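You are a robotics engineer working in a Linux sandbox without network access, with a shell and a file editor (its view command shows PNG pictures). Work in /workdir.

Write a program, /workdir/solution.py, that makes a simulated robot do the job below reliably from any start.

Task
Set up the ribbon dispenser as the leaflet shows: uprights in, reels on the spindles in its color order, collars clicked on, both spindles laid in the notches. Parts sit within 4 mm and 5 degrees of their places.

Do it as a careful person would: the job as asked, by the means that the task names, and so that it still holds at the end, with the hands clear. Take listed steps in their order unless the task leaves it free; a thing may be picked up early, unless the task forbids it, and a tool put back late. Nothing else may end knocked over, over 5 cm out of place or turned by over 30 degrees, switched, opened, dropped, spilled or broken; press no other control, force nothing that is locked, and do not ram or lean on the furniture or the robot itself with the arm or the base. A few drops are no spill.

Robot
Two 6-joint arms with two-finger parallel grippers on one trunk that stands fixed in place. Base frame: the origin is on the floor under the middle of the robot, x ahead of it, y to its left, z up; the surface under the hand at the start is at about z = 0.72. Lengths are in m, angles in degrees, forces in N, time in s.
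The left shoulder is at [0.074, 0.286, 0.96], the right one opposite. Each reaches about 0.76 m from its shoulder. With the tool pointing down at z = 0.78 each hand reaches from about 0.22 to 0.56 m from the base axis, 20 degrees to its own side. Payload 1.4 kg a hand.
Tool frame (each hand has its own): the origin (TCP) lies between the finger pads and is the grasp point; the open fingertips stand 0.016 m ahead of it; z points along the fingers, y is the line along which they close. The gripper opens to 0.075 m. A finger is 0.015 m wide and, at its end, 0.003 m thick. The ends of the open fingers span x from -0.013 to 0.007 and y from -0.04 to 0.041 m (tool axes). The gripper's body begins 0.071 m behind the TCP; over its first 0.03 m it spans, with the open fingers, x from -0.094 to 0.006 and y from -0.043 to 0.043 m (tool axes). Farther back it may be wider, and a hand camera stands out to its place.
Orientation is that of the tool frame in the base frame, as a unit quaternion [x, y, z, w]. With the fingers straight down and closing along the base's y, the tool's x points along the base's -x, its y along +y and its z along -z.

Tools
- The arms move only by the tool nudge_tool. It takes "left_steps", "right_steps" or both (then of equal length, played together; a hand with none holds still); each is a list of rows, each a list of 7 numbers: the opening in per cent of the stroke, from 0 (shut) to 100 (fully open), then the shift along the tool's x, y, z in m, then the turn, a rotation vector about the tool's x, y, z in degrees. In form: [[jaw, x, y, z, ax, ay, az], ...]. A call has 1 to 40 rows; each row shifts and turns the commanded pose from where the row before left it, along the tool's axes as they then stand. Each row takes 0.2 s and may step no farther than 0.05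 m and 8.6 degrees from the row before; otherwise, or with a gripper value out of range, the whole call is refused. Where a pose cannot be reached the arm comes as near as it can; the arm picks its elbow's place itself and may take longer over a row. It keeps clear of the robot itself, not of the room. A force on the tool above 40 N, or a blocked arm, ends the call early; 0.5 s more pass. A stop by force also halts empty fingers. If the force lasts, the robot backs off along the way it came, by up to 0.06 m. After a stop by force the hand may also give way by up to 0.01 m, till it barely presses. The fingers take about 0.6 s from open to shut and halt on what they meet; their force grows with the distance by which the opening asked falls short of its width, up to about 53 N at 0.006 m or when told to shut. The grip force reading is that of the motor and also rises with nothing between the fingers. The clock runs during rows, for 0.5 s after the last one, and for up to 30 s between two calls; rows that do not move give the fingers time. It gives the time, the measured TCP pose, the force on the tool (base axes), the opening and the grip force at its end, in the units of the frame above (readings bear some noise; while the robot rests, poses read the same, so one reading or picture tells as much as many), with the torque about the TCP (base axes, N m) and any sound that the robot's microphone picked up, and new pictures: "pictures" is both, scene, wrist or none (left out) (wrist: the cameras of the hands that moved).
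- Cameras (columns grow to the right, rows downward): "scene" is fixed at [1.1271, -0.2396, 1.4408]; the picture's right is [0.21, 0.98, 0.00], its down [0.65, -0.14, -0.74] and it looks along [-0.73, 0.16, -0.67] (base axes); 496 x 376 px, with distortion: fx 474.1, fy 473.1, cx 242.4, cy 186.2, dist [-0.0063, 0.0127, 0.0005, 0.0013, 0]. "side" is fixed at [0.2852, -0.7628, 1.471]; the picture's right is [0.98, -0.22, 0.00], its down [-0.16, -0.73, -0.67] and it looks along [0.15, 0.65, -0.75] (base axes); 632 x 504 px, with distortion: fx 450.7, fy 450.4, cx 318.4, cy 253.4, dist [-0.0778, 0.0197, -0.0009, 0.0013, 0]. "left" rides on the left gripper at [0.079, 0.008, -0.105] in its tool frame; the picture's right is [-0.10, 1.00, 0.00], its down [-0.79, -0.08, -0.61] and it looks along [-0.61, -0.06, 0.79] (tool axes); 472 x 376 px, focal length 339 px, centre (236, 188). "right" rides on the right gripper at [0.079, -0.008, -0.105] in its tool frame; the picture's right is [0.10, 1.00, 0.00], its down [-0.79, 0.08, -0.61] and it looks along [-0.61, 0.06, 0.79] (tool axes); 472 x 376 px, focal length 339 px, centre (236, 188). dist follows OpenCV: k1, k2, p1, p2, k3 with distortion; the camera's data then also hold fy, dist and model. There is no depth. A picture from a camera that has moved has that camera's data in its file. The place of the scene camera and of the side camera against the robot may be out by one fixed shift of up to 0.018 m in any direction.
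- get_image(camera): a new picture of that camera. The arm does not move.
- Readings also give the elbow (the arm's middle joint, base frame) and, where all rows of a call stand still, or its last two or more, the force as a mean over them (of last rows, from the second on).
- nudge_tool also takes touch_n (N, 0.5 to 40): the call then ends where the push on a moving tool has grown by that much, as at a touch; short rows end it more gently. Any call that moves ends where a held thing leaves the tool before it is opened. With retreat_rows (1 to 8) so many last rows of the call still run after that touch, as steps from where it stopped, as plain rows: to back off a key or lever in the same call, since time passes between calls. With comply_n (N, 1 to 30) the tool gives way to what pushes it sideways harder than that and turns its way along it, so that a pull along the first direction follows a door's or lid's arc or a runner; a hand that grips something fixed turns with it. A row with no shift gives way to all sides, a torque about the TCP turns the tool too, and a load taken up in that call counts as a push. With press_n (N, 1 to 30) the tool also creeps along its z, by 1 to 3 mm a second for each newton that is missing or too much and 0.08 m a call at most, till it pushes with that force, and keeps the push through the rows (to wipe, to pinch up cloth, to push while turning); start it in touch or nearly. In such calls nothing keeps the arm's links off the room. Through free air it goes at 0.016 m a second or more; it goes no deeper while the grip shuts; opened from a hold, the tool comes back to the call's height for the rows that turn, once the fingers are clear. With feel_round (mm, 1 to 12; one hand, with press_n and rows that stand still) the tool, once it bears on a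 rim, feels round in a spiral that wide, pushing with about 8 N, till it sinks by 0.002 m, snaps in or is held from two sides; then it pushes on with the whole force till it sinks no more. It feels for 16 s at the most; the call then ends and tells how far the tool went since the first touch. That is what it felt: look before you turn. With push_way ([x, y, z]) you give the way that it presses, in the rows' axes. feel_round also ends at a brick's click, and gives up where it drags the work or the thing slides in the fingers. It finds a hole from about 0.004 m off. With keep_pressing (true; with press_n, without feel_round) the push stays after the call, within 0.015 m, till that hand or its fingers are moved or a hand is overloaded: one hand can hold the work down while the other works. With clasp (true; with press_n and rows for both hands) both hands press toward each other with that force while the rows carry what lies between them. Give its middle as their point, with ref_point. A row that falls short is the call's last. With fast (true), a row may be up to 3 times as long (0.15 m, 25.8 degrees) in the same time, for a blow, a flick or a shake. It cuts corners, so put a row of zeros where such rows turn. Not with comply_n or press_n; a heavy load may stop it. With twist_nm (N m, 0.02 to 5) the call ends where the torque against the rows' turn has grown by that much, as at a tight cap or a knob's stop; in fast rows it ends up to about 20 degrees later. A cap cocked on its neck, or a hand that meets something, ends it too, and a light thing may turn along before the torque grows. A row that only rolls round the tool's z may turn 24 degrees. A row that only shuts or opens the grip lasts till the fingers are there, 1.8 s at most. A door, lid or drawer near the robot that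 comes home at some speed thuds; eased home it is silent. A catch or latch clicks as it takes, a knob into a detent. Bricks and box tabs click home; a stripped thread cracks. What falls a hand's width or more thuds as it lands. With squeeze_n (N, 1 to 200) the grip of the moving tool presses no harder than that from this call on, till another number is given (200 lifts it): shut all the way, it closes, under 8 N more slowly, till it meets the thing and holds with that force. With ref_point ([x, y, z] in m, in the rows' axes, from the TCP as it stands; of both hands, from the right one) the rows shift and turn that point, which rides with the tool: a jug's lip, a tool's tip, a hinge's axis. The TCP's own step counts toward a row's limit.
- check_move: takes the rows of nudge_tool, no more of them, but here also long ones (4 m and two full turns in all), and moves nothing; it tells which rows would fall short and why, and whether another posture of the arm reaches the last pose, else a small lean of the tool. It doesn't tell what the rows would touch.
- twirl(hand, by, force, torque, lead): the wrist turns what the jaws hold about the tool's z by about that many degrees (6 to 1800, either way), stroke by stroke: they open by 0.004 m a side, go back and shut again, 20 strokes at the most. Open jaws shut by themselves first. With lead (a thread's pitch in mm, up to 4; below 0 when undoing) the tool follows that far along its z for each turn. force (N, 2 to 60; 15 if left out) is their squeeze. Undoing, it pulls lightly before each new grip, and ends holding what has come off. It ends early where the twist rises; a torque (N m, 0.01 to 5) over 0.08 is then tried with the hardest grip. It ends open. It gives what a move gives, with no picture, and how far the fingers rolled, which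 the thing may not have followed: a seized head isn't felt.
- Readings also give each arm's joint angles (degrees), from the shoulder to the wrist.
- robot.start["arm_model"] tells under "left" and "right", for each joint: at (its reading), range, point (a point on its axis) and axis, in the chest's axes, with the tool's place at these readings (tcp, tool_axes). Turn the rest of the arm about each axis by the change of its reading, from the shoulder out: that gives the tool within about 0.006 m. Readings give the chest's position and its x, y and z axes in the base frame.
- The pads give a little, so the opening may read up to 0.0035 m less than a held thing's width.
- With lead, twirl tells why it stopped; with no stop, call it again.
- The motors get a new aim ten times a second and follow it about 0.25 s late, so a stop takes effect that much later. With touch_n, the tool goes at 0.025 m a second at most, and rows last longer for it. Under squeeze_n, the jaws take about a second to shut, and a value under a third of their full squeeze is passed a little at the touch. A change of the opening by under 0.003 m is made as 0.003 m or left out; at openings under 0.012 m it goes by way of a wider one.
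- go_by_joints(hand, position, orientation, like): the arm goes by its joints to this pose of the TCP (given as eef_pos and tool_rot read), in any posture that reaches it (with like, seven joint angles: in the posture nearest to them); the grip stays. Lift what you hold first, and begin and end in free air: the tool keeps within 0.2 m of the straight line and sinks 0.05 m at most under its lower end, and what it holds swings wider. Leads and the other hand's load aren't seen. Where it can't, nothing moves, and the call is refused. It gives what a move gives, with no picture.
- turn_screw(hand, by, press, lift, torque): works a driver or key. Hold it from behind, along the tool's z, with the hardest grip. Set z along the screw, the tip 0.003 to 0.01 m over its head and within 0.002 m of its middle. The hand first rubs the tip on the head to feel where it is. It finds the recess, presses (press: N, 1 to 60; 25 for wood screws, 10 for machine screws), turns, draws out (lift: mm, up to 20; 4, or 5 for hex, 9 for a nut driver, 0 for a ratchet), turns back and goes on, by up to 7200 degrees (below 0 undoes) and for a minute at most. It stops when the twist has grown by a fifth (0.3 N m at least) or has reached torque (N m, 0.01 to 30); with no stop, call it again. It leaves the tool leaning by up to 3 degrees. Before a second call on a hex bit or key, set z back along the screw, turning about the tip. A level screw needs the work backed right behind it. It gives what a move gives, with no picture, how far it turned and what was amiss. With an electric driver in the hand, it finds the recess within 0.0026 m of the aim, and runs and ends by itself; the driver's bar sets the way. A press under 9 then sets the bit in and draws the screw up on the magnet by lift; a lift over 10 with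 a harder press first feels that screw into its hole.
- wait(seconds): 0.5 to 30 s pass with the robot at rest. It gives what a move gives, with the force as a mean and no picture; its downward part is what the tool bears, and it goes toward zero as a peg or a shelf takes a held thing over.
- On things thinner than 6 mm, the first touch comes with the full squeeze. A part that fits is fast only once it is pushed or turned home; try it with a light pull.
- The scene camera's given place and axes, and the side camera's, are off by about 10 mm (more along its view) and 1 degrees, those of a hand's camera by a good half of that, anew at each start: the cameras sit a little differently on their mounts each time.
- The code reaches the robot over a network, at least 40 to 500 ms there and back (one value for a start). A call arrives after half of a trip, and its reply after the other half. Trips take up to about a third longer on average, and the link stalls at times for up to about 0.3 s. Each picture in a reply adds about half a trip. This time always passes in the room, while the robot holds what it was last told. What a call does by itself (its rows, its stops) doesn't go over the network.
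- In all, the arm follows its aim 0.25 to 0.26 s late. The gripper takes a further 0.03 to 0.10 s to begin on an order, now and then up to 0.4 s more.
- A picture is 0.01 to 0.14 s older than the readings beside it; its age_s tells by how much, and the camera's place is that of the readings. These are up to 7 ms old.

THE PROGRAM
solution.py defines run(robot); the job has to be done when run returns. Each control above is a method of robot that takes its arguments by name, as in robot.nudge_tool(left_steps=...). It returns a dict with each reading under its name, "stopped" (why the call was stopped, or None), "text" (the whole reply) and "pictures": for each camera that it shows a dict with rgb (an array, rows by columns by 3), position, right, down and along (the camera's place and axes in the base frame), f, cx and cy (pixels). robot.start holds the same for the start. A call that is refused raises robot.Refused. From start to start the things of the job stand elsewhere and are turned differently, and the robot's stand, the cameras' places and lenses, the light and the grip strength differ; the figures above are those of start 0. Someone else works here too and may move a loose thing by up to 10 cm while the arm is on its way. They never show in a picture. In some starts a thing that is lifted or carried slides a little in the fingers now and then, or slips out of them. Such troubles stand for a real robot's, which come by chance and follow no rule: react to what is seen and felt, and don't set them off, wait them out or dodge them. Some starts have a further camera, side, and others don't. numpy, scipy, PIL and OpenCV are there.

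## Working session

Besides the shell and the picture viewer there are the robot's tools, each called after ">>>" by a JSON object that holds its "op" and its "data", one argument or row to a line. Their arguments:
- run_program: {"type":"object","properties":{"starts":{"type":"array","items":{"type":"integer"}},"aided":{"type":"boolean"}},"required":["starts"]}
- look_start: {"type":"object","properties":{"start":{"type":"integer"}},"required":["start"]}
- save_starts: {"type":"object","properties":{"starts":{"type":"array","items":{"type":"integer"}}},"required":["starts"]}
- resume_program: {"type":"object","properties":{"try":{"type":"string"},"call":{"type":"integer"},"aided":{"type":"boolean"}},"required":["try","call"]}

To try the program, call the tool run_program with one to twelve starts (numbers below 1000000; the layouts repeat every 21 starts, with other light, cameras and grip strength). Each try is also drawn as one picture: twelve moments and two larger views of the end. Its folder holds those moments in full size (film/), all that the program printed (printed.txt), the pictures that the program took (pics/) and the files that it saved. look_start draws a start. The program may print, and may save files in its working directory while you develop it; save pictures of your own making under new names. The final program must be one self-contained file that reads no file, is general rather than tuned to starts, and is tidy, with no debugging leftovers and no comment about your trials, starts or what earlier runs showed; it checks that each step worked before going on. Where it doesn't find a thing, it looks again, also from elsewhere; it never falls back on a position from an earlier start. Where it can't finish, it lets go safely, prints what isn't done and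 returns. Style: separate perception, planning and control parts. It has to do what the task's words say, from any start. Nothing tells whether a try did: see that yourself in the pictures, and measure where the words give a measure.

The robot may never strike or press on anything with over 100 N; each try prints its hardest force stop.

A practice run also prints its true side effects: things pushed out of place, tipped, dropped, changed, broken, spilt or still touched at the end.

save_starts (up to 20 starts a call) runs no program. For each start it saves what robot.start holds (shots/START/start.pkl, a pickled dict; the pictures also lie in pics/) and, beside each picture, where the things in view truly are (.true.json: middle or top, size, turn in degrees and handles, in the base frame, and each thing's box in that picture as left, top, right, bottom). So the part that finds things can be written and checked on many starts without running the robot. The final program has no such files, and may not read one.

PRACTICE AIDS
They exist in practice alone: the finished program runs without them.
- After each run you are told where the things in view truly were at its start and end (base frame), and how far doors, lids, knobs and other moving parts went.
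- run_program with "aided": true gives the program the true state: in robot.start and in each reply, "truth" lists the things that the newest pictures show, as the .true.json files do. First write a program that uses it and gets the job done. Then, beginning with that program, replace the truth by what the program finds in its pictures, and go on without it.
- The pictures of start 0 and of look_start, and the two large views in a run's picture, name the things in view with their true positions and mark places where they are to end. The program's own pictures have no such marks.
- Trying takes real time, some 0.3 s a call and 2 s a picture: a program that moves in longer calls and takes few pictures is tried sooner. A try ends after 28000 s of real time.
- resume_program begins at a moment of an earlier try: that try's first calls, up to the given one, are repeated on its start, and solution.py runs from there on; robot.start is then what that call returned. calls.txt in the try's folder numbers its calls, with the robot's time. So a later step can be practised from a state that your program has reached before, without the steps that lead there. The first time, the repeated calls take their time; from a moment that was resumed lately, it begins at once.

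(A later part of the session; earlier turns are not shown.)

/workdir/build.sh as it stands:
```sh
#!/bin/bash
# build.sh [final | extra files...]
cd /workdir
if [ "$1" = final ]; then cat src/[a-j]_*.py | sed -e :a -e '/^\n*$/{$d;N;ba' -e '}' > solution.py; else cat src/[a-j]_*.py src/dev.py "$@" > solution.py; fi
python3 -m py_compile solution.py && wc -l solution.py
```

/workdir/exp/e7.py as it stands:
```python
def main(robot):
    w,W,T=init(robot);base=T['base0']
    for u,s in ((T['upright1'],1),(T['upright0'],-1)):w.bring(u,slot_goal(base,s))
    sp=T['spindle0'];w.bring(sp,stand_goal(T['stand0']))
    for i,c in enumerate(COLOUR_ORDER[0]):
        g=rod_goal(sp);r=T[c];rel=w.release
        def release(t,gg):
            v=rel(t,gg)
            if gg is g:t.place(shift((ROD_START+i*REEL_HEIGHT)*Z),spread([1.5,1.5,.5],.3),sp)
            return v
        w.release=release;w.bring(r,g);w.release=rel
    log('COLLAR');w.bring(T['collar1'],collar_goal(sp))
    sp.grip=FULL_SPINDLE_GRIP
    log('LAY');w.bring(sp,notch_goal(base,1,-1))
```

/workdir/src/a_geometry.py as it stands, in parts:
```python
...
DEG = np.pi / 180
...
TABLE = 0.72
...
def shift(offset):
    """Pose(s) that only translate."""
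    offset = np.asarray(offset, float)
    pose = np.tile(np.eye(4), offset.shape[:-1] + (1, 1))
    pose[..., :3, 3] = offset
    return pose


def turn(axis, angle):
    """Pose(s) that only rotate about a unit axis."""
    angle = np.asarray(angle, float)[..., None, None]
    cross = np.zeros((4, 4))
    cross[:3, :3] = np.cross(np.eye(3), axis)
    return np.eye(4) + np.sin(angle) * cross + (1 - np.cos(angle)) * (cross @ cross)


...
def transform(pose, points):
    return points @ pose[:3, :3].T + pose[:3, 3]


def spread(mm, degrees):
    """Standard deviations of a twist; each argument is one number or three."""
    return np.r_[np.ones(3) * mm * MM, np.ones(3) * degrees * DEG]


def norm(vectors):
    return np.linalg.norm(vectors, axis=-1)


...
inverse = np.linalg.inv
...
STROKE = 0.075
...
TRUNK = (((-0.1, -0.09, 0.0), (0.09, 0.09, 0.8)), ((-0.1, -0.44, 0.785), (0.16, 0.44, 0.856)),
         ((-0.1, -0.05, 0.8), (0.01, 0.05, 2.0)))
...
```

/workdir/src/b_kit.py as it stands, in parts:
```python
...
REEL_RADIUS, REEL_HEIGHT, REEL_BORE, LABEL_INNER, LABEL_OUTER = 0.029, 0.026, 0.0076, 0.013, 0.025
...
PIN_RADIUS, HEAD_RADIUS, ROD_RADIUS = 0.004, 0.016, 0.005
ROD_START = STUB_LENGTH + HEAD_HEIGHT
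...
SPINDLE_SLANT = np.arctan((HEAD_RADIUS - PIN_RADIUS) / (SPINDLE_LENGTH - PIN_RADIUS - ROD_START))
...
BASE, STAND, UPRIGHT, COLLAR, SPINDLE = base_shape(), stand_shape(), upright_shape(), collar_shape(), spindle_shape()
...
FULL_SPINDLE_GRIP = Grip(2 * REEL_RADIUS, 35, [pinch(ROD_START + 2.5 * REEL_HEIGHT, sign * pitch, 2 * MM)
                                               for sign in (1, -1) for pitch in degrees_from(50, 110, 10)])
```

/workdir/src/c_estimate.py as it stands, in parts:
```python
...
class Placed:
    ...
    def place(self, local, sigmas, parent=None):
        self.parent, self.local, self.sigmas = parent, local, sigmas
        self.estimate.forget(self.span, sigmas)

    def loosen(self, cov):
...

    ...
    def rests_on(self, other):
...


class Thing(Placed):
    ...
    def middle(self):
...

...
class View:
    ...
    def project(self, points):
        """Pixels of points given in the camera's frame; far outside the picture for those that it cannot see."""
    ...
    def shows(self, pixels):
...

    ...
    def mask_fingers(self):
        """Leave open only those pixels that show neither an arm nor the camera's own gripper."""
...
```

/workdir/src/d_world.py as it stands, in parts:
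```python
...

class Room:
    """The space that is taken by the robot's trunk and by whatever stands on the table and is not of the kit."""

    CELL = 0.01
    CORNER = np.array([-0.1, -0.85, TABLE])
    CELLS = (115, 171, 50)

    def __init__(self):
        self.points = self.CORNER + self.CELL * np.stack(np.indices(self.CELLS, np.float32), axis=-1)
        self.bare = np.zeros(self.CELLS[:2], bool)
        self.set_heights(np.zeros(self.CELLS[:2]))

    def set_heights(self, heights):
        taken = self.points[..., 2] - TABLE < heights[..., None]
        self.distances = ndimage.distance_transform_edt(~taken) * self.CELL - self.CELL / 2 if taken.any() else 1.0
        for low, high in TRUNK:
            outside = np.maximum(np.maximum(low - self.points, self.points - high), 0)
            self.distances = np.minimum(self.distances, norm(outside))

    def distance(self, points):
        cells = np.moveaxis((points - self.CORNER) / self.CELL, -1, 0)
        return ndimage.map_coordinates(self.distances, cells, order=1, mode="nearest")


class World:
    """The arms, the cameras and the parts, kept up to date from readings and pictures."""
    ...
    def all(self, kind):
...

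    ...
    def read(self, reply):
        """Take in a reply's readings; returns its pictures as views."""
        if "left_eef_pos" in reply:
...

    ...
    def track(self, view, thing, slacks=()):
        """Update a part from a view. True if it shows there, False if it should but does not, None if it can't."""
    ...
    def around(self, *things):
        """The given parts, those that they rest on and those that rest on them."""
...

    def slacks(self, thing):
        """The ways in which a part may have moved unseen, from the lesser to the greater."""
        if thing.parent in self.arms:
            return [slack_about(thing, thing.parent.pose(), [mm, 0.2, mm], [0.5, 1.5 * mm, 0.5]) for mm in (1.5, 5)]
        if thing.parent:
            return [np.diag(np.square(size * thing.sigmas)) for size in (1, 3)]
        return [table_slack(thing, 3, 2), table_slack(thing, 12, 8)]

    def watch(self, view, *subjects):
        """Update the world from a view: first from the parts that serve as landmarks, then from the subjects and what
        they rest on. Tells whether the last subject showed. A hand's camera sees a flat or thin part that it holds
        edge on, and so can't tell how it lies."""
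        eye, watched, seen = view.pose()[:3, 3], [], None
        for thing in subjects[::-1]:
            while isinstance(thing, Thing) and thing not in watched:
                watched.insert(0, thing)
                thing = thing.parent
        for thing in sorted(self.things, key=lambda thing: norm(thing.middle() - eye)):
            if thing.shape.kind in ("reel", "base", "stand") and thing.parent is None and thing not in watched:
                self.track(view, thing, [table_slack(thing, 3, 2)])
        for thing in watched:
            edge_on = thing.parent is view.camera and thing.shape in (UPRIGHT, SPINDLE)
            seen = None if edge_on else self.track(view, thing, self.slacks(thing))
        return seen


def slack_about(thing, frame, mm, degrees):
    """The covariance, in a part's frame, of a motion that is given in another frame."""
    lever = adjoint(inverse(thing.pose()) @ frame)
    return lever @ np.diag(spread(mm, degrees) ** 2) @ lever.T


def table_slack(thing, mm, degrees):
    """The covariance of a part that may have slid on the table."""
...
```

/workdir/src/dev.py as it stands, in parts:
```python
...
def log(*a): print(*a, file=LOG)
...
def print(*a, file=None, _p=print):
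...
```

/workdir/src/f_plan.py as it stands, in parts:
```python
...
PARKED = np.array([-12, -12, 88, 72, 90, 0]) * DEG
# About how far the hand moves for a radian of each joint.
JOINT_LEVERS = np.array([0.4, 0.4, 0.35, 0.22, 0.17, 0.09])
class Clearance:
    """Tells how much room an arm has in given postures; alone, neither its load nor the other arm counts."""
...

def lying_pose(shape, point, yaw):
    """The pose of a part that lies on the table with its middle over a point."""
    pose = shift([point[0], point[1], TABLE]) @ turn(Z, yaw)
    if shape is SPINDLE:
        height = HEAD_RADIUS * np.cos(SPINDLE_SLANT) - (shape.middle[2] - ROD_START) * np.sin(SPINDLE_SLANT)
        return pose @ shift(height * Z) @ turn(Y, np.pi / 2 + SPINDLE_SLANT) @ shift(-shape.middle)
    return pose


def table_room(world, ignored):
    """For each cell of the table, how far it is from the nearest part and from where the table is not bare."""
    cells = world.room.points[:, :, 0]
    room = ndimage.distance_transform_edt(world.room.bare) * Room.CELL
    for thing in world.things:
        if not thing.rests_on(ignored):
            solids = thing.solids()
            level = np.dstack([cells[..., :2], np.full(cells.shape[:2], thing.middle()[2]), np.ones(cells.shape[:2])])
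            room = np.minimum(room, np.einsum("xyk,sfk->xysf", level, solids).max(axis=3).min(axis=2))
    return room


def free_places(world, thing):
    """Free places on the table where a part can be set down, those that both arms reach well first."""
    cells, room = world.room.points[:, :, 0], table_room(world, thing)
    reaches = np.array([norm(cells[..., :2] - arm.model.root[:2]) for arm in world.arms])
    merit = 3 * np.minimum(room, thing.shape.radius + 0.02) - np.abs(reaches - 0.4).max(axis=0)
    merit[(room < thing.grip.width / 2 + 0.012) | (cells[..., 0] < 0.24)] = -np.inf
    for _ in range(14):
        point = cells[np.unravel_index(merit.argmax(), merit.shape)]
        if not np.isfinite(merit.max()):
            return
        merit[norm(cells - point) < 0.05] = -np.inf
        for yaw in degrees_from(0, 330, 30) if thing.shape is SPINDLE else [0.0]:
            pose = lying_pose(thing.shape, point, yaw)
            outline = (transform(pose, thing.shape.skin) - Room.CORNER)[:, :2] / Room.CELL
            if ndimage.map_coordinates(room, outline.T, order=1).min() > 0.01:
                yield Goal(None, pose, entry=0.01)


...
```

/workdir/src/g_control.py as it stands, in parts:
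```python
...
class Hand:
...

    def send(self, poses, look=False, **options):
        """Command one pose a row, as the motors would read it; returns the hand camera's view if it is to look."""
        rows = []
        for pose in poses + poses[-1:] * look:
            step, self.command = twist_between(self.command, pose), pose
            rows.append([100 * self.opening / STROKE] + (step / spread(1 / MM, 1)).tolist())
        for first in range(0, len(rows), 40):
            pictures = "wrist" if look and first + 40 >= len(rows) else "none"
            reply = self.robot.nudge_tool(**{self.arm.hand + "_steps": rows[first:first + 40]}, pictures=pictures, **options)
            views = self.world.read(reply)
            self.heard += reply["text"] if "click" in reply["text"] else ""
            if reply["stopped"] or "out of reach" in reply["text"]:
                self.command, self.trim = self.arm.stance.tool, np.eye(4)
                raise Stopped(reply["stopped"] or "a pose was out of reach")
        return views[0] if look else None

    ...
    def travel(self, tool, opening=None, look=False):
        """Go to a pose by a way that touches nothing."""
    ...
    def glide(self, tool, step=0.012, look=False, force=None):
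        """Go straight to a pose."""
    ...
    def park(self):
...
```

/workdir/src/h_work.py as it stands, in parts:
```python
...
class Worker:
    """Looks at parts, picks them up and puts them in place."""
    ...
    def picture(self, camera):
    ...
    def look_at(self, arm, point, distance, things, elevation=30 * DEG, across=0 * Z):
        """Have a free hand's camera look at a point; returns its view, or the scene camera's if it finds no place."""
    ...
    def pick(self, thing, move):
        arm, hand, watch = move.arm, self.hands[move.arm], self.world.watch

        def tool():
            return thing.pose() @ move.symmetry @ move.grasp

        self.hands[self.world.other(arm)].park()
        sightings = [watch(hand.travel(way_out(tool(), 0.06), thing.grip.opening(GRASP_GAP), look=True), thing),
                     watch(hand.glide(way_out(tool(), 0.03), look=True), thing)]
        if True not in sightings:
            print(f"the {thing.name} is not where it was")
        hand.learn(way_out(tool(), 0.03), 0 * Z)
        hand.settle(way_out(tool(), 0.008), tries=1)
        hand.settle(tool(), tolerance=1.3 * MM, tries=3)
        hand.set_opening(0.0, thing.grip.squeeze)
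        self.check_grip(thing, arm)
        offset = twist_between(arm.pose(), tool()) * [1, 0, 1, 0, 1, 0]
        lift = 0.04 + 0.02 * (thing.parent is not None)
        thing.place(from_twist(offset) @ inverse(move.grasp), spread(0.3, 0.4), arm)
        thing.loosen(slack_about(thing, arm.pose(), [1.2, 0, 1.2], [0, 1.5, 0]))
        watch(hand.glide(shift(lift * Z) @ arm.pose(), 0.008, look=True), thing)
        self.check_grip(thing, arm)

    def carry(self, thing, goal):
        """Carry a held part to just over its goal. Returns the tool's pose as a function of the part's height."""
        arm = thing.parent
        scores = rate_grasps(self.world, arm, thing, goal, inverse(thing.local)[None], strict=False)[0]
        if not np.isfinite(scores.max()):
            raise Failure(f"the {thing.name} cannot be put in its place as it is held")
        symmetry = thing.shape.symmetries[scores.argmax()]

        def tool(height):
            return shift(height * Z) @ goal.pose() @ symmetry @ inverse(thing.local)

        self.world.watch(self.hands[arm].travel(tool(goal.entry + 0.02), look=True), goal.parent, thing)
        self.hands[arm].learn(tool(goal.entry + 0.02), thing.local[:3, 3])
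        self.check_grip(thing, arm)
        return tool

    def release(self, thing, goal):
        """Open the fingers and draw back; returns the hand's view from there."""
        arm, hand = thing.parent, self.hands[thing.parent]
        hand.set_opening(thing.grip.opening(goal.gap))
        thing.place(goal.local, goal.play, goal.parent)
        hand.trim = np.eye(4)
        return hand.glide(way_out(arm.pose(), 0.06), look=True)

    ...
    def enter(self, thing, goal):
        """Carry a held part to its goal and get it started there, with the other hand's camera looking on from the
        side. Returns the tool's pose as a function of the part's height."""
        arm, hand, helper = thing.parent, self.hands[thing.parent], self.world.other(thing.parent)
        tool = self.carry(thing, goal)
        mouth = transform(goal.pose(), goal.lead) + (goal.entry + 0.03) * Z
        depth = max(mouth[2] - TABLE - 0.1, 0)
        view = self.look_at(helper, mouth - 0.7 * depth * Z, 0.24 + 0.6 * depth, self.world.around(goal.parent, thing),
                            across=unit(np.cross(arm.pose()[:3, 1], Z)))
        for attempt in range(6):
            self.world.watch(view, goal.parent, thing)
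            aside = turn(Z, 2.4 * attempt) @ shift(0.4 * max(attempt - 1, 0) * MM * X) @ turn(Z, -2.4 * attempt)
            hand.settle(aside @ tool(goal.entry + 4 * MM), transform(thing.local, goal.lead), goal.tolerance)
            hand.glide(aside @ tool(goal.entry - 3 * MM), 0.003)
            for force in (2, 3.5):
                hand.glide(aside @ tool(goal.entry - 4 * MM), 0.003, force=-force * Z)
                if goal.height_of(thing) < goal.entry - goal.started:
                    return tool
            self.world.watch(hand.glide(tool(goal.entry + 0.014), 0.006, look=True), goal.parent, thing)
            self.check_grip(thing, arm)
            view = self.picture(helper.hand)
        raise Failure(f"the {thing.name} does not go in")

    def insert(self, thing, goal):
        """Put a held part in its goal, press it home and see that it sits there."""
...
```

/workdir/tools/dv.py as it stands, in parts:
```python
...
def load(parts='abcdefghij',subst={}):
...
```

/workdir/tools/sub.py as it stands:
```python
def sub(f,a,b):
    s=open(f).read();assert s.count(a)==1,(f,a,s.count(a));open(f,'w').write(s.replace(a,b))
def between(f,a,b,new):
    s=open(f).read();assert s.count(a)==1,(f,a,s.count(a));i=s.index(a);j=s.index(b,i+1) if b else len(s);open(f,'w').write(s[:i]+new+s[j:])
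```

```bash
cd /workdir && python3 - <<'E'
import sys;sys.path.insert(0,'tools')
from sub import *
between('src/d_world.py','    def watch(self','def slack_about','''    def watch(self, view, *subjects):
        """Update the world from a view: first from the parts that serve as landmarks, then from the subjects, what they
        rest on and what rests on them. Tells whether the last subject showed, or something on it. A hand's camera sees
        a flat or thin part that it holds edge on, and so can't tell how it lies."""
        eye, watched, sightings = view.pose()[:3, 3], self.around(*subjects), set()
        for thing in sorted(self.things, key=lambda thing: norm(thing.middle() - eye)):
            if thing.shape.kind in ("reel", "base", "stand") and thing.parent is None and thing not in watched:
                self.track(view, thing, [table_slack(thing, 3, 2)])
        for thing in sorted(watched, key=lambda thing: sum(thing.rests_on(other) for other in watched + self.arms)):
            if not (thing.parent is view.camera and thing.shape in (UPRIGHT, SPINDLE)):
                seen = self.track(view, thing, self.slacks(thing))
                sightings |= {seen} if subjects and thing.rests_on(subjects[-1]) else set()
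        return max(sightings - {None}, default=None)


''')
between('src/f_plan.py','def lying_pose','def table_room','''def lying_pose(thing, point, yaw):
    """The pose of a part that lies on the table with its middle over a point."""
    pose = shift([point[0], point[1], TABLE]) @ turn(Z, yaw)
    if thing.grip is FULL_SPINDLE_GRIP:
        return pose @ shift((REEL_RADIUS - REEL_BORE + ROD_RADIUS) * Z) @ turn(Y, np.pi / 2) @ shift(-SPINDLE.middle)
    if thing.grip is SPINDLE.grip:
        height = HEAD_RADIUS * np.cos(SPINDLE_SLANT) - (SPINDLE.middle[2] - ROD_START) * np.sin(SPINDLE_SLANT)
        return pose @ shift(height * Z) @ turn(Y, np.pi / 2 + SPINDLE_SLANT) @ shift(-SPINDLE.middle)
    return pose


''')
sub('src/f_plan.py','''            pose = lying_pose(thing.shape, point, yaw)
            outline = (transform(pose, thing.shape.skin) - Room.CORNER)[:, :2] / Room.CELL
''','''            pose = lying_pose(thing, point, yaw)
            outline = (transform(pose, skin) - Room.CORNER)[:, :2] / Room.CELL
''')
sub('src/f_plan.py','''    for _ in range(14):
''','''    skin = np.concatenate([transform(inverse(thing.pose()) @ part.pose(), part.shape.skin)
                           for part in world.things if part.rests_on(thing)])
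    for _ in range(14):
''')
sub('src/h_work.py','''        watch(hand.glide(shift(lift * Z)''','''        self.world.shake(thing)
        watch(hand.glide(shift(lift * Z)''')
sub('src/h_work.py','''        self.world.watch(self.hands[arm].travel(tool(goal.entry + 0.02), look=True), goal.parent, thing)
''','''        view = self.hands[arm].travel(tool(goal.entry + 0.02), look=True)
        self.world.shake(thing)
        self.world.watch(view, goal.parent, thing)
''')
sub('src/h_work.py','''        hand.trim = np.eye(4)
        return''','''        self.world.shake(thing)
        hand.trim = np.eye(4)
        return''')
sub('src/d_world.py','''    def slacks(self, thing):''','''    def shake(self, spindle):
        """Reels sit loosely on a spindle: after a move they lie anew on it, and it in the one that a hand holds."""
        reels = [reel for reel in self.all("reel") if reel.parent is spindle]
        for reel in reels:
            reel.place(shift(reel.local[2, 3] * Z), spread([2, 2, 1], 0.7), spindle)
        if reels and spindle.parent in self.arms:
            spindle.loosen(slack_about(spindle, spindle.parent.pose(), 2, 1.5))

    def slacks(self, thing):''')
E
./build.sh exp/init.py exp/e7.py && time python3 tools/fake.py runs/009_start3 9 >/dev/null; grep -E "PLAN|LOOK|END|Error|Fail" /tmp/fk/dev.txt | tail -5
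```

```text
1572 solution.py
  PLAN blue at [ 261.9 -192.2  733. ] -0.00 0.2s left pitch 38 h20 direct
  PLAN collar1 at [375.  60. 726.] -0.00 0.2s left pitch 23 h21 direct
  PLAN spindle0 at [425.5 244.9 821.4] -0.83 0.5s right pitch 70 h93 [ 270.  -115.8  746.4]
  PLAN spindle0 at [ 270.  -210.   746.4] -0.06 0.0s left pitch 110 h92 direct
END calls 230 real 40 in calls 0
real	0m40.501s
user	0m40.233s
sys	0m0.212s
```

>>> {"op": "run_program", "data": {
  "starts": [3],
  "aided": true
}}

```text
start 3: the program ran to its end; ended at 304 s after 121 calls; force stops 1, the hardest at 40 N; side effects: rb leaflet was pushed out of place; picture: runs/011_start3/film.png
truly, at the start (base frame, m): ribbon dispenser base middle [0.5, 0.03, 0.731], turned -90.0 degrees; notched upright middle [0.277, 0.314, 0.765], turned -92.0 degrees; notched upright middle [0.321, 0.313, 0.765], turned -92.0 degrees; ribbon spindle middle [0.553, 0.369, 0.731], turned 87.0 degrees; satin reel middle [0.289, 0.024, 0.733], turned -151.0 degrees; satin reel middle [0.435, -0.131, 0.733], turned 175.0 degrees; satin reel middle [0.656, 0.055, 0.733], turned -73.0 degrees; satin reel middle [0.299, -0.074, 0.733], turned -17.0 degrees; satin reel middle [0.654, -0.192, 0.733], turned 176.0 degrees; ribbon spindle middle [0.653, 0.198, 0.731], turned 17.0 degrees; satin reel middle [0.651, -0.051, 0.733], turned 142.0 degrees; satin reel middle [0.284, -0.367, 0.733], turned 157.0 degrees; satin reel middle [0.41, -0.228, 0.733], turned -19.0 degrees; satin reel middle [0.339, 0.178, 0.733], turned 173.0 degrees; satin reel middle [0.262, -0.192, 0.733], turned -111.0 degrees; spindle collar middle [0.331, -0.221, 0.726], turned -101.0 degrees
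truly, at the end (base frame, m): ribbon dispenser base middle [0.5, 0.03, 0.731], turned -90.0 degrees; notched upright middle [0.5, 0.114, 0.765], turned 180.0 degrees; notched upright middle [0.5, -0.054, 0.765], turned 180.0 degrees; ribbon spindle middle [0.425, 0.246, 0.822], turned 161.0 degrees; satin reel middle [0.289, 0.024, 0.733], turned -151.0 degrees; satin reel middle [0.435, -0.131, 0.733], turned 175.0 degrees; satin reel middle [0.656, 0.055, 0.733], turned -73.0 degrees; satin reel middle [0.299, -0.074, 0.733], turned -17.0 degrees; satin reel middle [0.654, -0.192, 0.733], turned 176.0 degrees; ribbon spindle middle [0.653, 0.198, 0.731], turned 17.0 degrees; satin reel middle [0.426, 0.246, 0.767], turned 170.0 degrees; satin reel middle [0.284, -0.367, 0.733], turned 157.0 degrees; satin reel middle [0.41, -0.228, 0.733], turned -19.0 degrees; satin reel middle [0.339, 0.178, 0.733], turned 173.0 degrees; satin reel middle [0.262, -0.192, 0.733], turned -111.0 degrees; spindle collar middle [0.331, -0.221, 0.726], turned -101.0 degrees
CRASH <run_path>.Stopped: stopped in row 25 (right hand): the force on the tool passed its limit at 40 N (the readings are from after the stop); the commanded pose is now the measured one
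```

```bash
cd /workdir && grep -vE "lack" runs/011_start3/dev.txt | tail -52 | cut -c1-140; grep HEIGHT runs/011_start3/dev.txt
```

```text
#101 t246 r nu 2 [360.3  -7.6 737.2] F [0.  0.5 1.7] w74.9 g0 
#102 t249 r nu 9 [333.5 -14.4 789.4] F [ 1.8  1.6 -1.6] w74.9 g0 PIC
    see orange True 0.81(1.2) 0.81(1.0) 0.81(0.9) n264 moved [-0.5  1.5  0.1] 0.1d err[0.5 0.5 0.1] tilt0/0
  PLAN orange at [359.5  -8.5 733.1] -0.00 0.2s left pitch 38 h20 direct
#103 t254 r nu 20 [ 333.8 -356.8 1104.3] F [ 0.2  0.8 -1.7] w74.9 g0 
#104 t259 l nu 21 [345.8  19.5 790.7] F [0.2 0.3 1. ] w74.6 g0 PIC
    see green False 0.59(1.3) 0.68(1.0) n40 moved [0. 0. 0.] 0.0d err[0.4 0.1 0. ] tilt0/0
    see orange True 0.89(0.8) n252 moved [-0.2 -0.1  0.1] 0.0d err[0.5 0.4 0.1] tilt0/0
#105 t262 l nu 6 [352.6  11.5 760.2] F [0.1 1.6 0.4] w74.6 g0 PIC
    see orange True 0.83(0.5) 0.83(0.2) 0.83(0.2) n248 moved [-0. -0.  0.] 0.0d err[0.5 0.4 0.1] tilt0/0
#106 t264 l nu 4 [360.    2.9 739.2] F [-4.2  2.6  2.3] w74.6 g0 
#107 t265 l nu 1 [361.7   1.5 730.4] F [-2.2  2.7  2.1] w74.6 g0 
#108 t267 l nu 2 [363.5   0.4 731.2] F [-0.6  0.7 -0.1] w57.1 g26 
#109 t270 l nu 9 [363.3   2.  765.7] F [ 0.1  0.1 -1.1] w57.1 g25 PIC
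    see orange True 0.79(0.6) 0.79(0.5) 0.79(0.4) n205 moved [-0.3  0.4 -0. ] 0.1d err[-0.2 -0.   0.4] tilt1/1
#110 t274 l nu 16 [430.1 246.1 946.1] F [ 1.8 -0.2 -0.3] w56.9 g24 PIC
    see white True 0.85(1.9) 0.85(0.9) n96 moved [-1.7 -1.2  0. ] 0.0d err[0.5 0.4 0.3] tilt0/0
    see spindle0 True 0.72(1.5) 0.72(1.4) 0.71(0.9) n44 moved [ 0.3 -0.2  0.1] 0.1d err[ 0.8 -0.7 -0.6] tilt0/0
    see orange True 0.85(1.6) 0.85(0.2) 0.85(0.2) n202 moved [ 0.1 -0.  -0.1] 0.0d err[-1.  -0.2  0.6] tilt0/0
#111 t280 r nu 20 [403.   82.5 962.2] F [-2.4 -1.5 -0.4] w74.9 g0 PIC
    see stand0 True 0.97(1.2) n57 moved [ 0.3  0.  -0. ] 0.0d 
    see spindle0 True 0.62(0.5) 0.61(0.5) 0.59(0.5) n170 moved [ 0. -0.  0.] 0.0d err[ 1.1 -0.7 -0.6] tilt0/0
    see orange True 0.66(1.2) 0.64(0.6) 0.28(2.3) n46 moved [-0.4  0.1  0.1] 0.1d err[-1.4  0.1  0.7] tilt0/0
#112 t282 l nu 4 [428.  247.7 933.5] F [ 0.1 -0.2  0.2] w56.9 g24 
#113 t283 l nu 1 [430.3 247.3 931.1] F [4.5 1.4 2.2] w56.9 g23 
#114 t285 l nu 5 [428.  246.2 923.5] F [-0.2  1.2  0.4] w56.9 g24 
#115 t286 l nu 5 [424.9 247.3 917.6] F [-0.6  0.2  1. ] w56.9 g24 
  HEIGHT orange [-4.6  1.  -9. ]
#116 t289 l nu 9 [427.7 247.1 871.7] F [ 0.1 -0.3  1.2] w56.9 g24 
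#117 t291 l nu 2 [428.3 246.1 871.5] F [ 0.4 -0.8  1.4] w74.9 g0  heard: thud
#118 t293 l nu 9 [403.7 251.5 924. ] F [-0.5 -0.3 -1.3] w74.9 g0 PIC
    see spindle0 True 0.75(2.4) 0.73(1.7) 0.75(1.8) n84 moved [ 0.2  0.4 -0. ] 0.0d err[ 1.3 -0.3 -0.6] tilt0/0
#119 get_image {'camera': 'right'}
    see stand0 True 0.92(1.4) n32 moved [ 0.1 -0.  -0. ] 0.0d 
    see spindle0 True 0.65(0.8) 0.66(1.0) 0.63(1.0) n118 moved [-0. -0.  0.] 0.0d err[ 1.3 -0.3 -0.6] tilt0/0
    see orange True 0.94(1.0) n197 moved [1.1 0.7 0.2] 0.0d err[1.2 0.6 0.6] tilt0/0
  PLAN yellow at [ 283.4 -367.1  733. ] -0.61 0.7s right pitch 7 h20 [360. -10. 720.]
#120 t298 l nu 10 [ 337.8  355.3 1097.7] F [ 0.1 -0.8 -1. ] w74.9 g0 
#121 t304 r nu 25 [ 361.4 -415.1  880.8] F [-0.5  0.7 -1. ] w74.9 g0 PIC stops so far: 1, the hardest at 40 N stopped in row 25 (right hand)
  File "solution.py", line 1460, in bring
    self.pick(thing, move)
  File "solution.py", line 1365, in pick
    sightings = [watch(hand.travel(way_out(tool(), 0.06), thing.grip.opening(GRASP_GAP), look=True), thing),
  File "solution.py", line 1289, in travel
    return self.follow(np.r_[[self.command], model.tool(postures)], 0.03, look)
  File "solution.py", line 1279, in follow
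    return self.send(poses, look)
  File "solution.py", line 1265, in send
    raise Stopped(reply["stopped"] or "a pose was out of reach")
<run_path>.Stopped: stopped in row 25 (right hand): the force on the tool passed its limit at 40 N (the readings are from after the stop); t
PRINT CRASH <run_path>.Stopped: stopped in row 25 (right hand): the force on the tool passed its limit at 40 N (the readings are from after 
END calls 121 real 191 in calls 177
  HEIGHT upright1 [-0.2 -0.1 -4.5]
  HEIGHT upright1 [ -0.8   0.  -12.1]
  HEIGHT upright0 [-1.7 -0.2 -3.1]
  HEIGHT upright0 [-0.7  0.2 -6.9]
  HEIGHT spindle0 [-0.7 -0.7 -9.4]
  HEIGHT orange [-4.6  1.  -9. ]
```

```bash
cd /workdir && python3 - <<'E'
import sys;sys.path.insert(0,'tools')
from sub import *
between('src/d_world.py','class Room:','    def distance','''class Room:
    """The space that is taken by the robot's trunk and by whatever stands on the table and is not of the kit. Till it
    has been seen to be free, all space over the table counts as taken up to the height TALLEST."""

    CELL, TALLEST, TABLE_EDGE = 0.01, 0.29, 0.24
    CORNER = np.array([-0.1, -0.85, TABLE])
    CELLS = (115, 171, 50)

    def __init__(self):
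        self.points = self.CORNER + self.CELL * np.stack(np.indices(self.CELLS, np.float32), axis=-1)
        self.bare = np.zeros(self.CELLS[:2], bool)
        self.set_heights(np.full(self.CELLS[:2], self.TALLEST))

    def set_heights(self, heights):
        self.heights = heights * (self.points[:, :, 0, 0] > self.TABLE_EDGE)
        taken = self.points[..., 2] - TABLE < self.heights[..., None]
        depth = np.where(taken, 0.5 - ndimage.distance_transform_edt(taken), ndimage.distance_transform_edt(~taken) - 0.5)
        self.distances = depth * self.CELL
        for low, high in TRUNK:
            outside = np.maximum(np.maximum(low - self.points, self.points - high), 0)
            self.distances = np.minimum(self.distances, norm(outside))

''')
sub('src/h_work.py','0.24 + 0.6 * depth','0.24 + 0.9 * depth')
sub('src/g_control.py','''    def send(self''','''    def hold_still(self):
        """Make the present pose the commanded one, so that the command is known."""
        tool, posture = self.arm.stance.tool, self.arm.stance.posture
        self.world.read(self.robot.go_by_joints(hand=self.arm.hand, position=tool[:3, 3].tolist(),
                                                orientation=Rotation.from_matrix(tool[:3, :3]).as_quat().tolist(),
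                                                like=np.insert(posture / DEG, 2, 0).tolist()))
        self.command = tool

    def send(self''')
E
cat > exp/e8.py <<'E'
def main(robot):
    w=Worker(robot);W=w.world
    for a in W.arms:w.hands[a].hold_still()
    for a in sorted(W.arms,key=lambda a:-a.pose()[2,3]):w.hands[a].park()
    for c in W.fixed_cameras:w.picture(c)
    for a in W.arms:
        for x,y,el in ((.28,.38,75),(.48,.4,70),(.68,.3,55),(.68,.05,55),(.48,.14,70),(.28,.14,70),(.42,-.14,55)):
            v=w.look_at(a,np.array([x,-a.model.side*y,TABLE]),.45,[],el*DEG);log(v.pose()[:3,3]*1e3,a.stance.posture/DEG)
        w.hands[a].park()
E
./build.sh exp/e8.py && time python3 tools/fake.py runs/009_start3 2 >/dev/null; cut -c1-120 /tmp/fk/dev.txt
```

```text
1553 solution.py
#1 t1 l go 0 [356.9 161.6 940.4] F [-0.8 -0.7 -0.6] w74.9 g0 
#2 t2 r go 0 [ 272.  -449.5 1004.9] F [0.  0.7 0.3] w74.9 g0 
#3 t2 r nu 8 [ 333.1 -357.8 1112.9] F [0.  0.7 0.3] w75.0 g0 
#4 t2 l nu 12 [ 333.4  358.4 1112.7] F [-0.4 -0.2 -0.3] w75.0 g0 
#5 t2 r ge 0 [ 333.1 -357.8 1112.9] F [0.  0.7 0.3] w75.0 g0 PIC
#6 t2 r ge 0 [ 333.1 -357.8 1112.9] F [0.  0.7 0.3] w75.0 g0 PIC
#7 t2 l nu 17 [168.8 461.4 998.6] F [-0.4 -0.2 -0.3] w75.0 g0 PIC
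[ 100.1  527.  1085.8] [ -52.7  -25.   119.1   79.1   79.1 -100.4]
#8 t2 l nu 30 [ 335.3  399.  1094.4] F [-0.4 -0.2 -0.3] w75.0 g0 PIC
[ 303.8  358.3 1211.2] [-44.4  -3.4  92.2  81.9  58.6  71.4]
#9 t2 l nu 39 [ 498.3  392.  1079.9] F [-0.4 -0.2 -0.3] w75.0 g0 PIC
[ 459.2  459.8 1178.4] [  -6.4    5.8   87.8   51.2   90.3 -110.4]
#10 t2 l nu 10 [ 545.7  203.3 1080.9] F [-0.4 -0.2 -0.3] w75.0 g0 PIC
[ 535.   280.9 1178.4] [  16.3   16.9   74.2   53.6   90.8 -109.7]
#11 t2 l nu 40 [ 359.8  220.6 1094.7] F [-0.4 -0.2 -0.3] w75.0 g0 PIC
[ 310.5  203.6 1211.2] [-8.3 -0.4 89.4 80.6 58.9 73.6]
#12 t2 l nu 11 [ 149.5  180.6 1032.5] F [-0.4 -0.2 -0.3] w75.0 g0 PIC
[  75.6  159.  1137. ] [ 16.8 -46.9 126.3  81.4  73.4  77. ]
#13 t2 l nu 38 [ 376.3   58.7 1079. ] F [-0.4 -0.2 -0.3] w75.0 g0 PIC
[ 403.7  132.1 1178.4] [  43.1   -5.2   99.1   51.    89.7 -111.3]
#14 t2 l nu 28 [ 333.4  358.4 1112.7] F [-0.4 -0.2 -0.3] w75.0 g0 
#15 t2 r nu 17 [ 128.1 -433.3  968.9] F [0.  0.7 0.3] w75.0 g0 PIC
[  24.6 -437.4 1048.7] [-72.  -12.2 119.4  82.8  70.1 -53. ]
#16 t2 r nu 22 [ 353.7 -482.3 1109.1] F [0.  0.7 0.3] w75.0 g0 PIC
[ 316.7 -549.7 1211.5] [ -25.9   -0.7   79.5   80.6   88.  -109.2]
#17 t2 r nu 10 [ 465.4 -374.5 1077.8] F [0.  0.7 0.3] w75.0 g0 PIC
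[ 379.6 -429.7 1156.3] [ -4.9  22.1  57.   79.3  92.2 -50.1]
#18 t2 r nu 21 [ 479.5 -141.6 1102.2] F [0.  0.7 0.3] w75.0 g0 PIC
[ 400.1 -132.4 1199.5] [ 6.5 26.9 52.8 77.7 64.2 69.7]
#19 t2 r nu 8 [ 351.5 -200.8 1093.1] F [0.  0.7 0.3] w75.0 g0 PIC
[ 290.4 -180.4 1204.3] [-1.7  0.9 85.4 82.3 64.6 66.4]
#20 t2 r nu 36 [ 214.4 -239.  1039.4] F [0.  0.7 0.3] w75.0 g0 PIC
[ 222.5 -307.3 1150. ] [ 53.3 -42.7 123.9  79.  106.1 -78.9]
#21 t2 r nu 33 [ 224.3   13.1 1058.9] F [0.  0.7 0.3] w75.0 g0 PIC
[ 135.     5.9 1150.9] [ 51.9 -15.8 113.8  45.   82.8 102.9]
#22 t2 r nu 17 [ 333.1 -357.8 1112.9] F [0.  0.7 0.3] w75.0 g0 
END calls 22 real 1 in calls 0
real	0m2.149s
user	0m1.573s
sys	0m0.215s
```

```bash
cd /workdir && cat > tools/t13.py <<'E'
from dv import *
st=pickle.load(open('shots/3/start.pkl','rb'));W=World(st);a=W.arms[0];v=[v for v in W.read(st) if v.camera is a][0];v.clear[3:-3,3:-3]=1;v.mask_fingers()
d=np.random.default_rng(0);Q=np.round(d.uniform([-50,-40,30,30,45,-100],[75,45,130,80,135,100],(30000,6))/5)*5*DEG
C=Clearance(W,a,STROKE,alone=True);T=a.model.tool(Q);Q=Q[(T[:,2,3]>1.03)&(T[:,2,3]<1.2)&(T[:,1,3]<.5)&(T[:,0,3]>.18)][:9000];Q=Q[C(Q)>.024];print(len(Q))
gx,gy=np.meshgrid(np.arange(.16,.86,.02),np.arange(-.58,.581,.02),indexing='ij');P=np.dstack([gx,gy,gx*0+.74]);wt=np.where((gx>.2)&(gx<.8)&(abs(gy)<.48),1,.4)
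M=[]
for q in Q:
    c=a.model.tool(q)@a.mount;r=c[:3,3]-P;s=r[...,2]/norm(r)
    t=(.86-P[...,2])/r[...,2];beam=(P[...,0]+t*r[...,0]<.165)
    M.append(v.shows(v.project(transform(inverse(c),P)))*np.clip(s**2*.45/norm(r),0,1)*~beam)
M=np.array(M,np.float32);M=M+M[:,:,::-1]
f=lambda S:((1-np.exp(-S/1.2))*wt).sum((-1,-2))
sel=[]
for it in range(40):
    if len(sel)==7:sel.pop(0)
    div=sum(np.exp(-(norm((Q-Q[j])[:,2:]*[1,1,1,.5])/(35*DEG))**2) for j in sel)
    sel.append((f(M[sel].sum(0)+M)-25*div).argmax())
import itertools
o=min(itertools.permutations(sel),key=lambda o:norm(np.diff(np.r_[[PARKED],Q[list(o)],[PARKED]],axis=0)*[.4,.4,.35,.27,.27,.27]).sum())
print((Q[list(o)]/DEG).round().astype(int).tolist());print(a.model.tool(Q[list(o)])[:,:3,3])
for r in M[sel].sum(0)[::2]:print(''.join('%d'%min(9,x*2) for x in r))
E
python3 tools/t13.py
```

```text
4645
[[-45, -20, 115, 80, 50, 70], [-10, 5, 85, 80, 70, 90], [30, 25, 60, 75, 50, 100], [65, 5, 80, 80, 130, -35], [40, 35, 50, 50, 120, -100], [40, -35, 130, 65, 135, -100], [-20, -10, 95, 70, 95, -100]]
[[ 0.28  0.33  1.07]
 [ 0.4   0.26  1.07]
 [ 0.37 -0.04  1.12]
 [ 0.3   0.09  1.12]
 [ 0.56  0.04  1.12]
 [ 0.29  0.3   1.07]
 [ 0.34  0.46  1.09]]
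00000111011101111322211211111011111211222311110111011100000
00011111113224477553331122443334422113335577442231111111000
01133555511335888664444343446664434344446688853311555533110
11144555333366687776655334444344443355667778666333355544111
11356666555665667776688611333333311688667776656655566665311
12555666677877777776688544344344344588667777777877666655521
23555566777888888888896545566666554569888888888877766555532
23555567777777788888664446655555664446688888777777776555532
11344666667777777766664444677577644446666777777776666644311
00344446666666666658874557688688675547885666666666664444300
00234444455566677777765466677977666456777777666555444443200
01112233344466666555446776557775567764455566666444333221110
12222223445555556655464455544744555446455665555554432222221
12222223344544444554554455443534455445545544444544332222221
11122333333344444455443444444444444434455444444333333322111
01122233333333433334443323334443332334443333433333333222110
01222222223332233333332223333333332223333333223332222222210
01111111122221222112212222222222222221221122212222111111110
```

```bash
cd /workdir && python3 - <<'E'
import sys;sys.path.insert(0,'tools')
from sub import *
sub('src/f_plan.py','''# About how far''','''# Postures from which the two hand cameras together see all of the table that the arms reach.
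SURVEY = np.array([[-45, -20, 115, 80, 50, 70], [-10, 5, 85, 80, 70, 90], [30, 25, 60, 75, 50, 100],
                   [65, 5, 80, 80, 130, -35], [40, 35, 50, 50, 120, -100], [40, -35, 130, 65, 135, -100],
                   [-20, -10, 95, 70, 95, -100]]) * DEG
# About how far''')
E
cat > exp/e8.py <<'E'
def main(robot):
    w=Worker(robot);W=w.world
    for a in W.arms:w.hands[a].hold_still()
    for a in sorted(W.arms,key=lambda a:-a.pose()[2,3]):w.hands[a].park()
    for c in W.fixed_cameras:w.picture(c)
    for a in W.arms:
        for q in SURVEY:w.hands[a].travel(a.model.tool(q),look=True)
        w.hands[a].park()
E
./build.sh exp/e8.py && python3 tools/fake.py runs/009_start3 2 >/dev/null; tail -2 /tmp/fk/dev.txt
```

```text
1556 solution.py
#22 t2 r nu 17 [ 333.1 -357.8 1112.9] F [0.  0.7 0.3] w75.0 g0 
END calls 22 real 1 in calls 0
```

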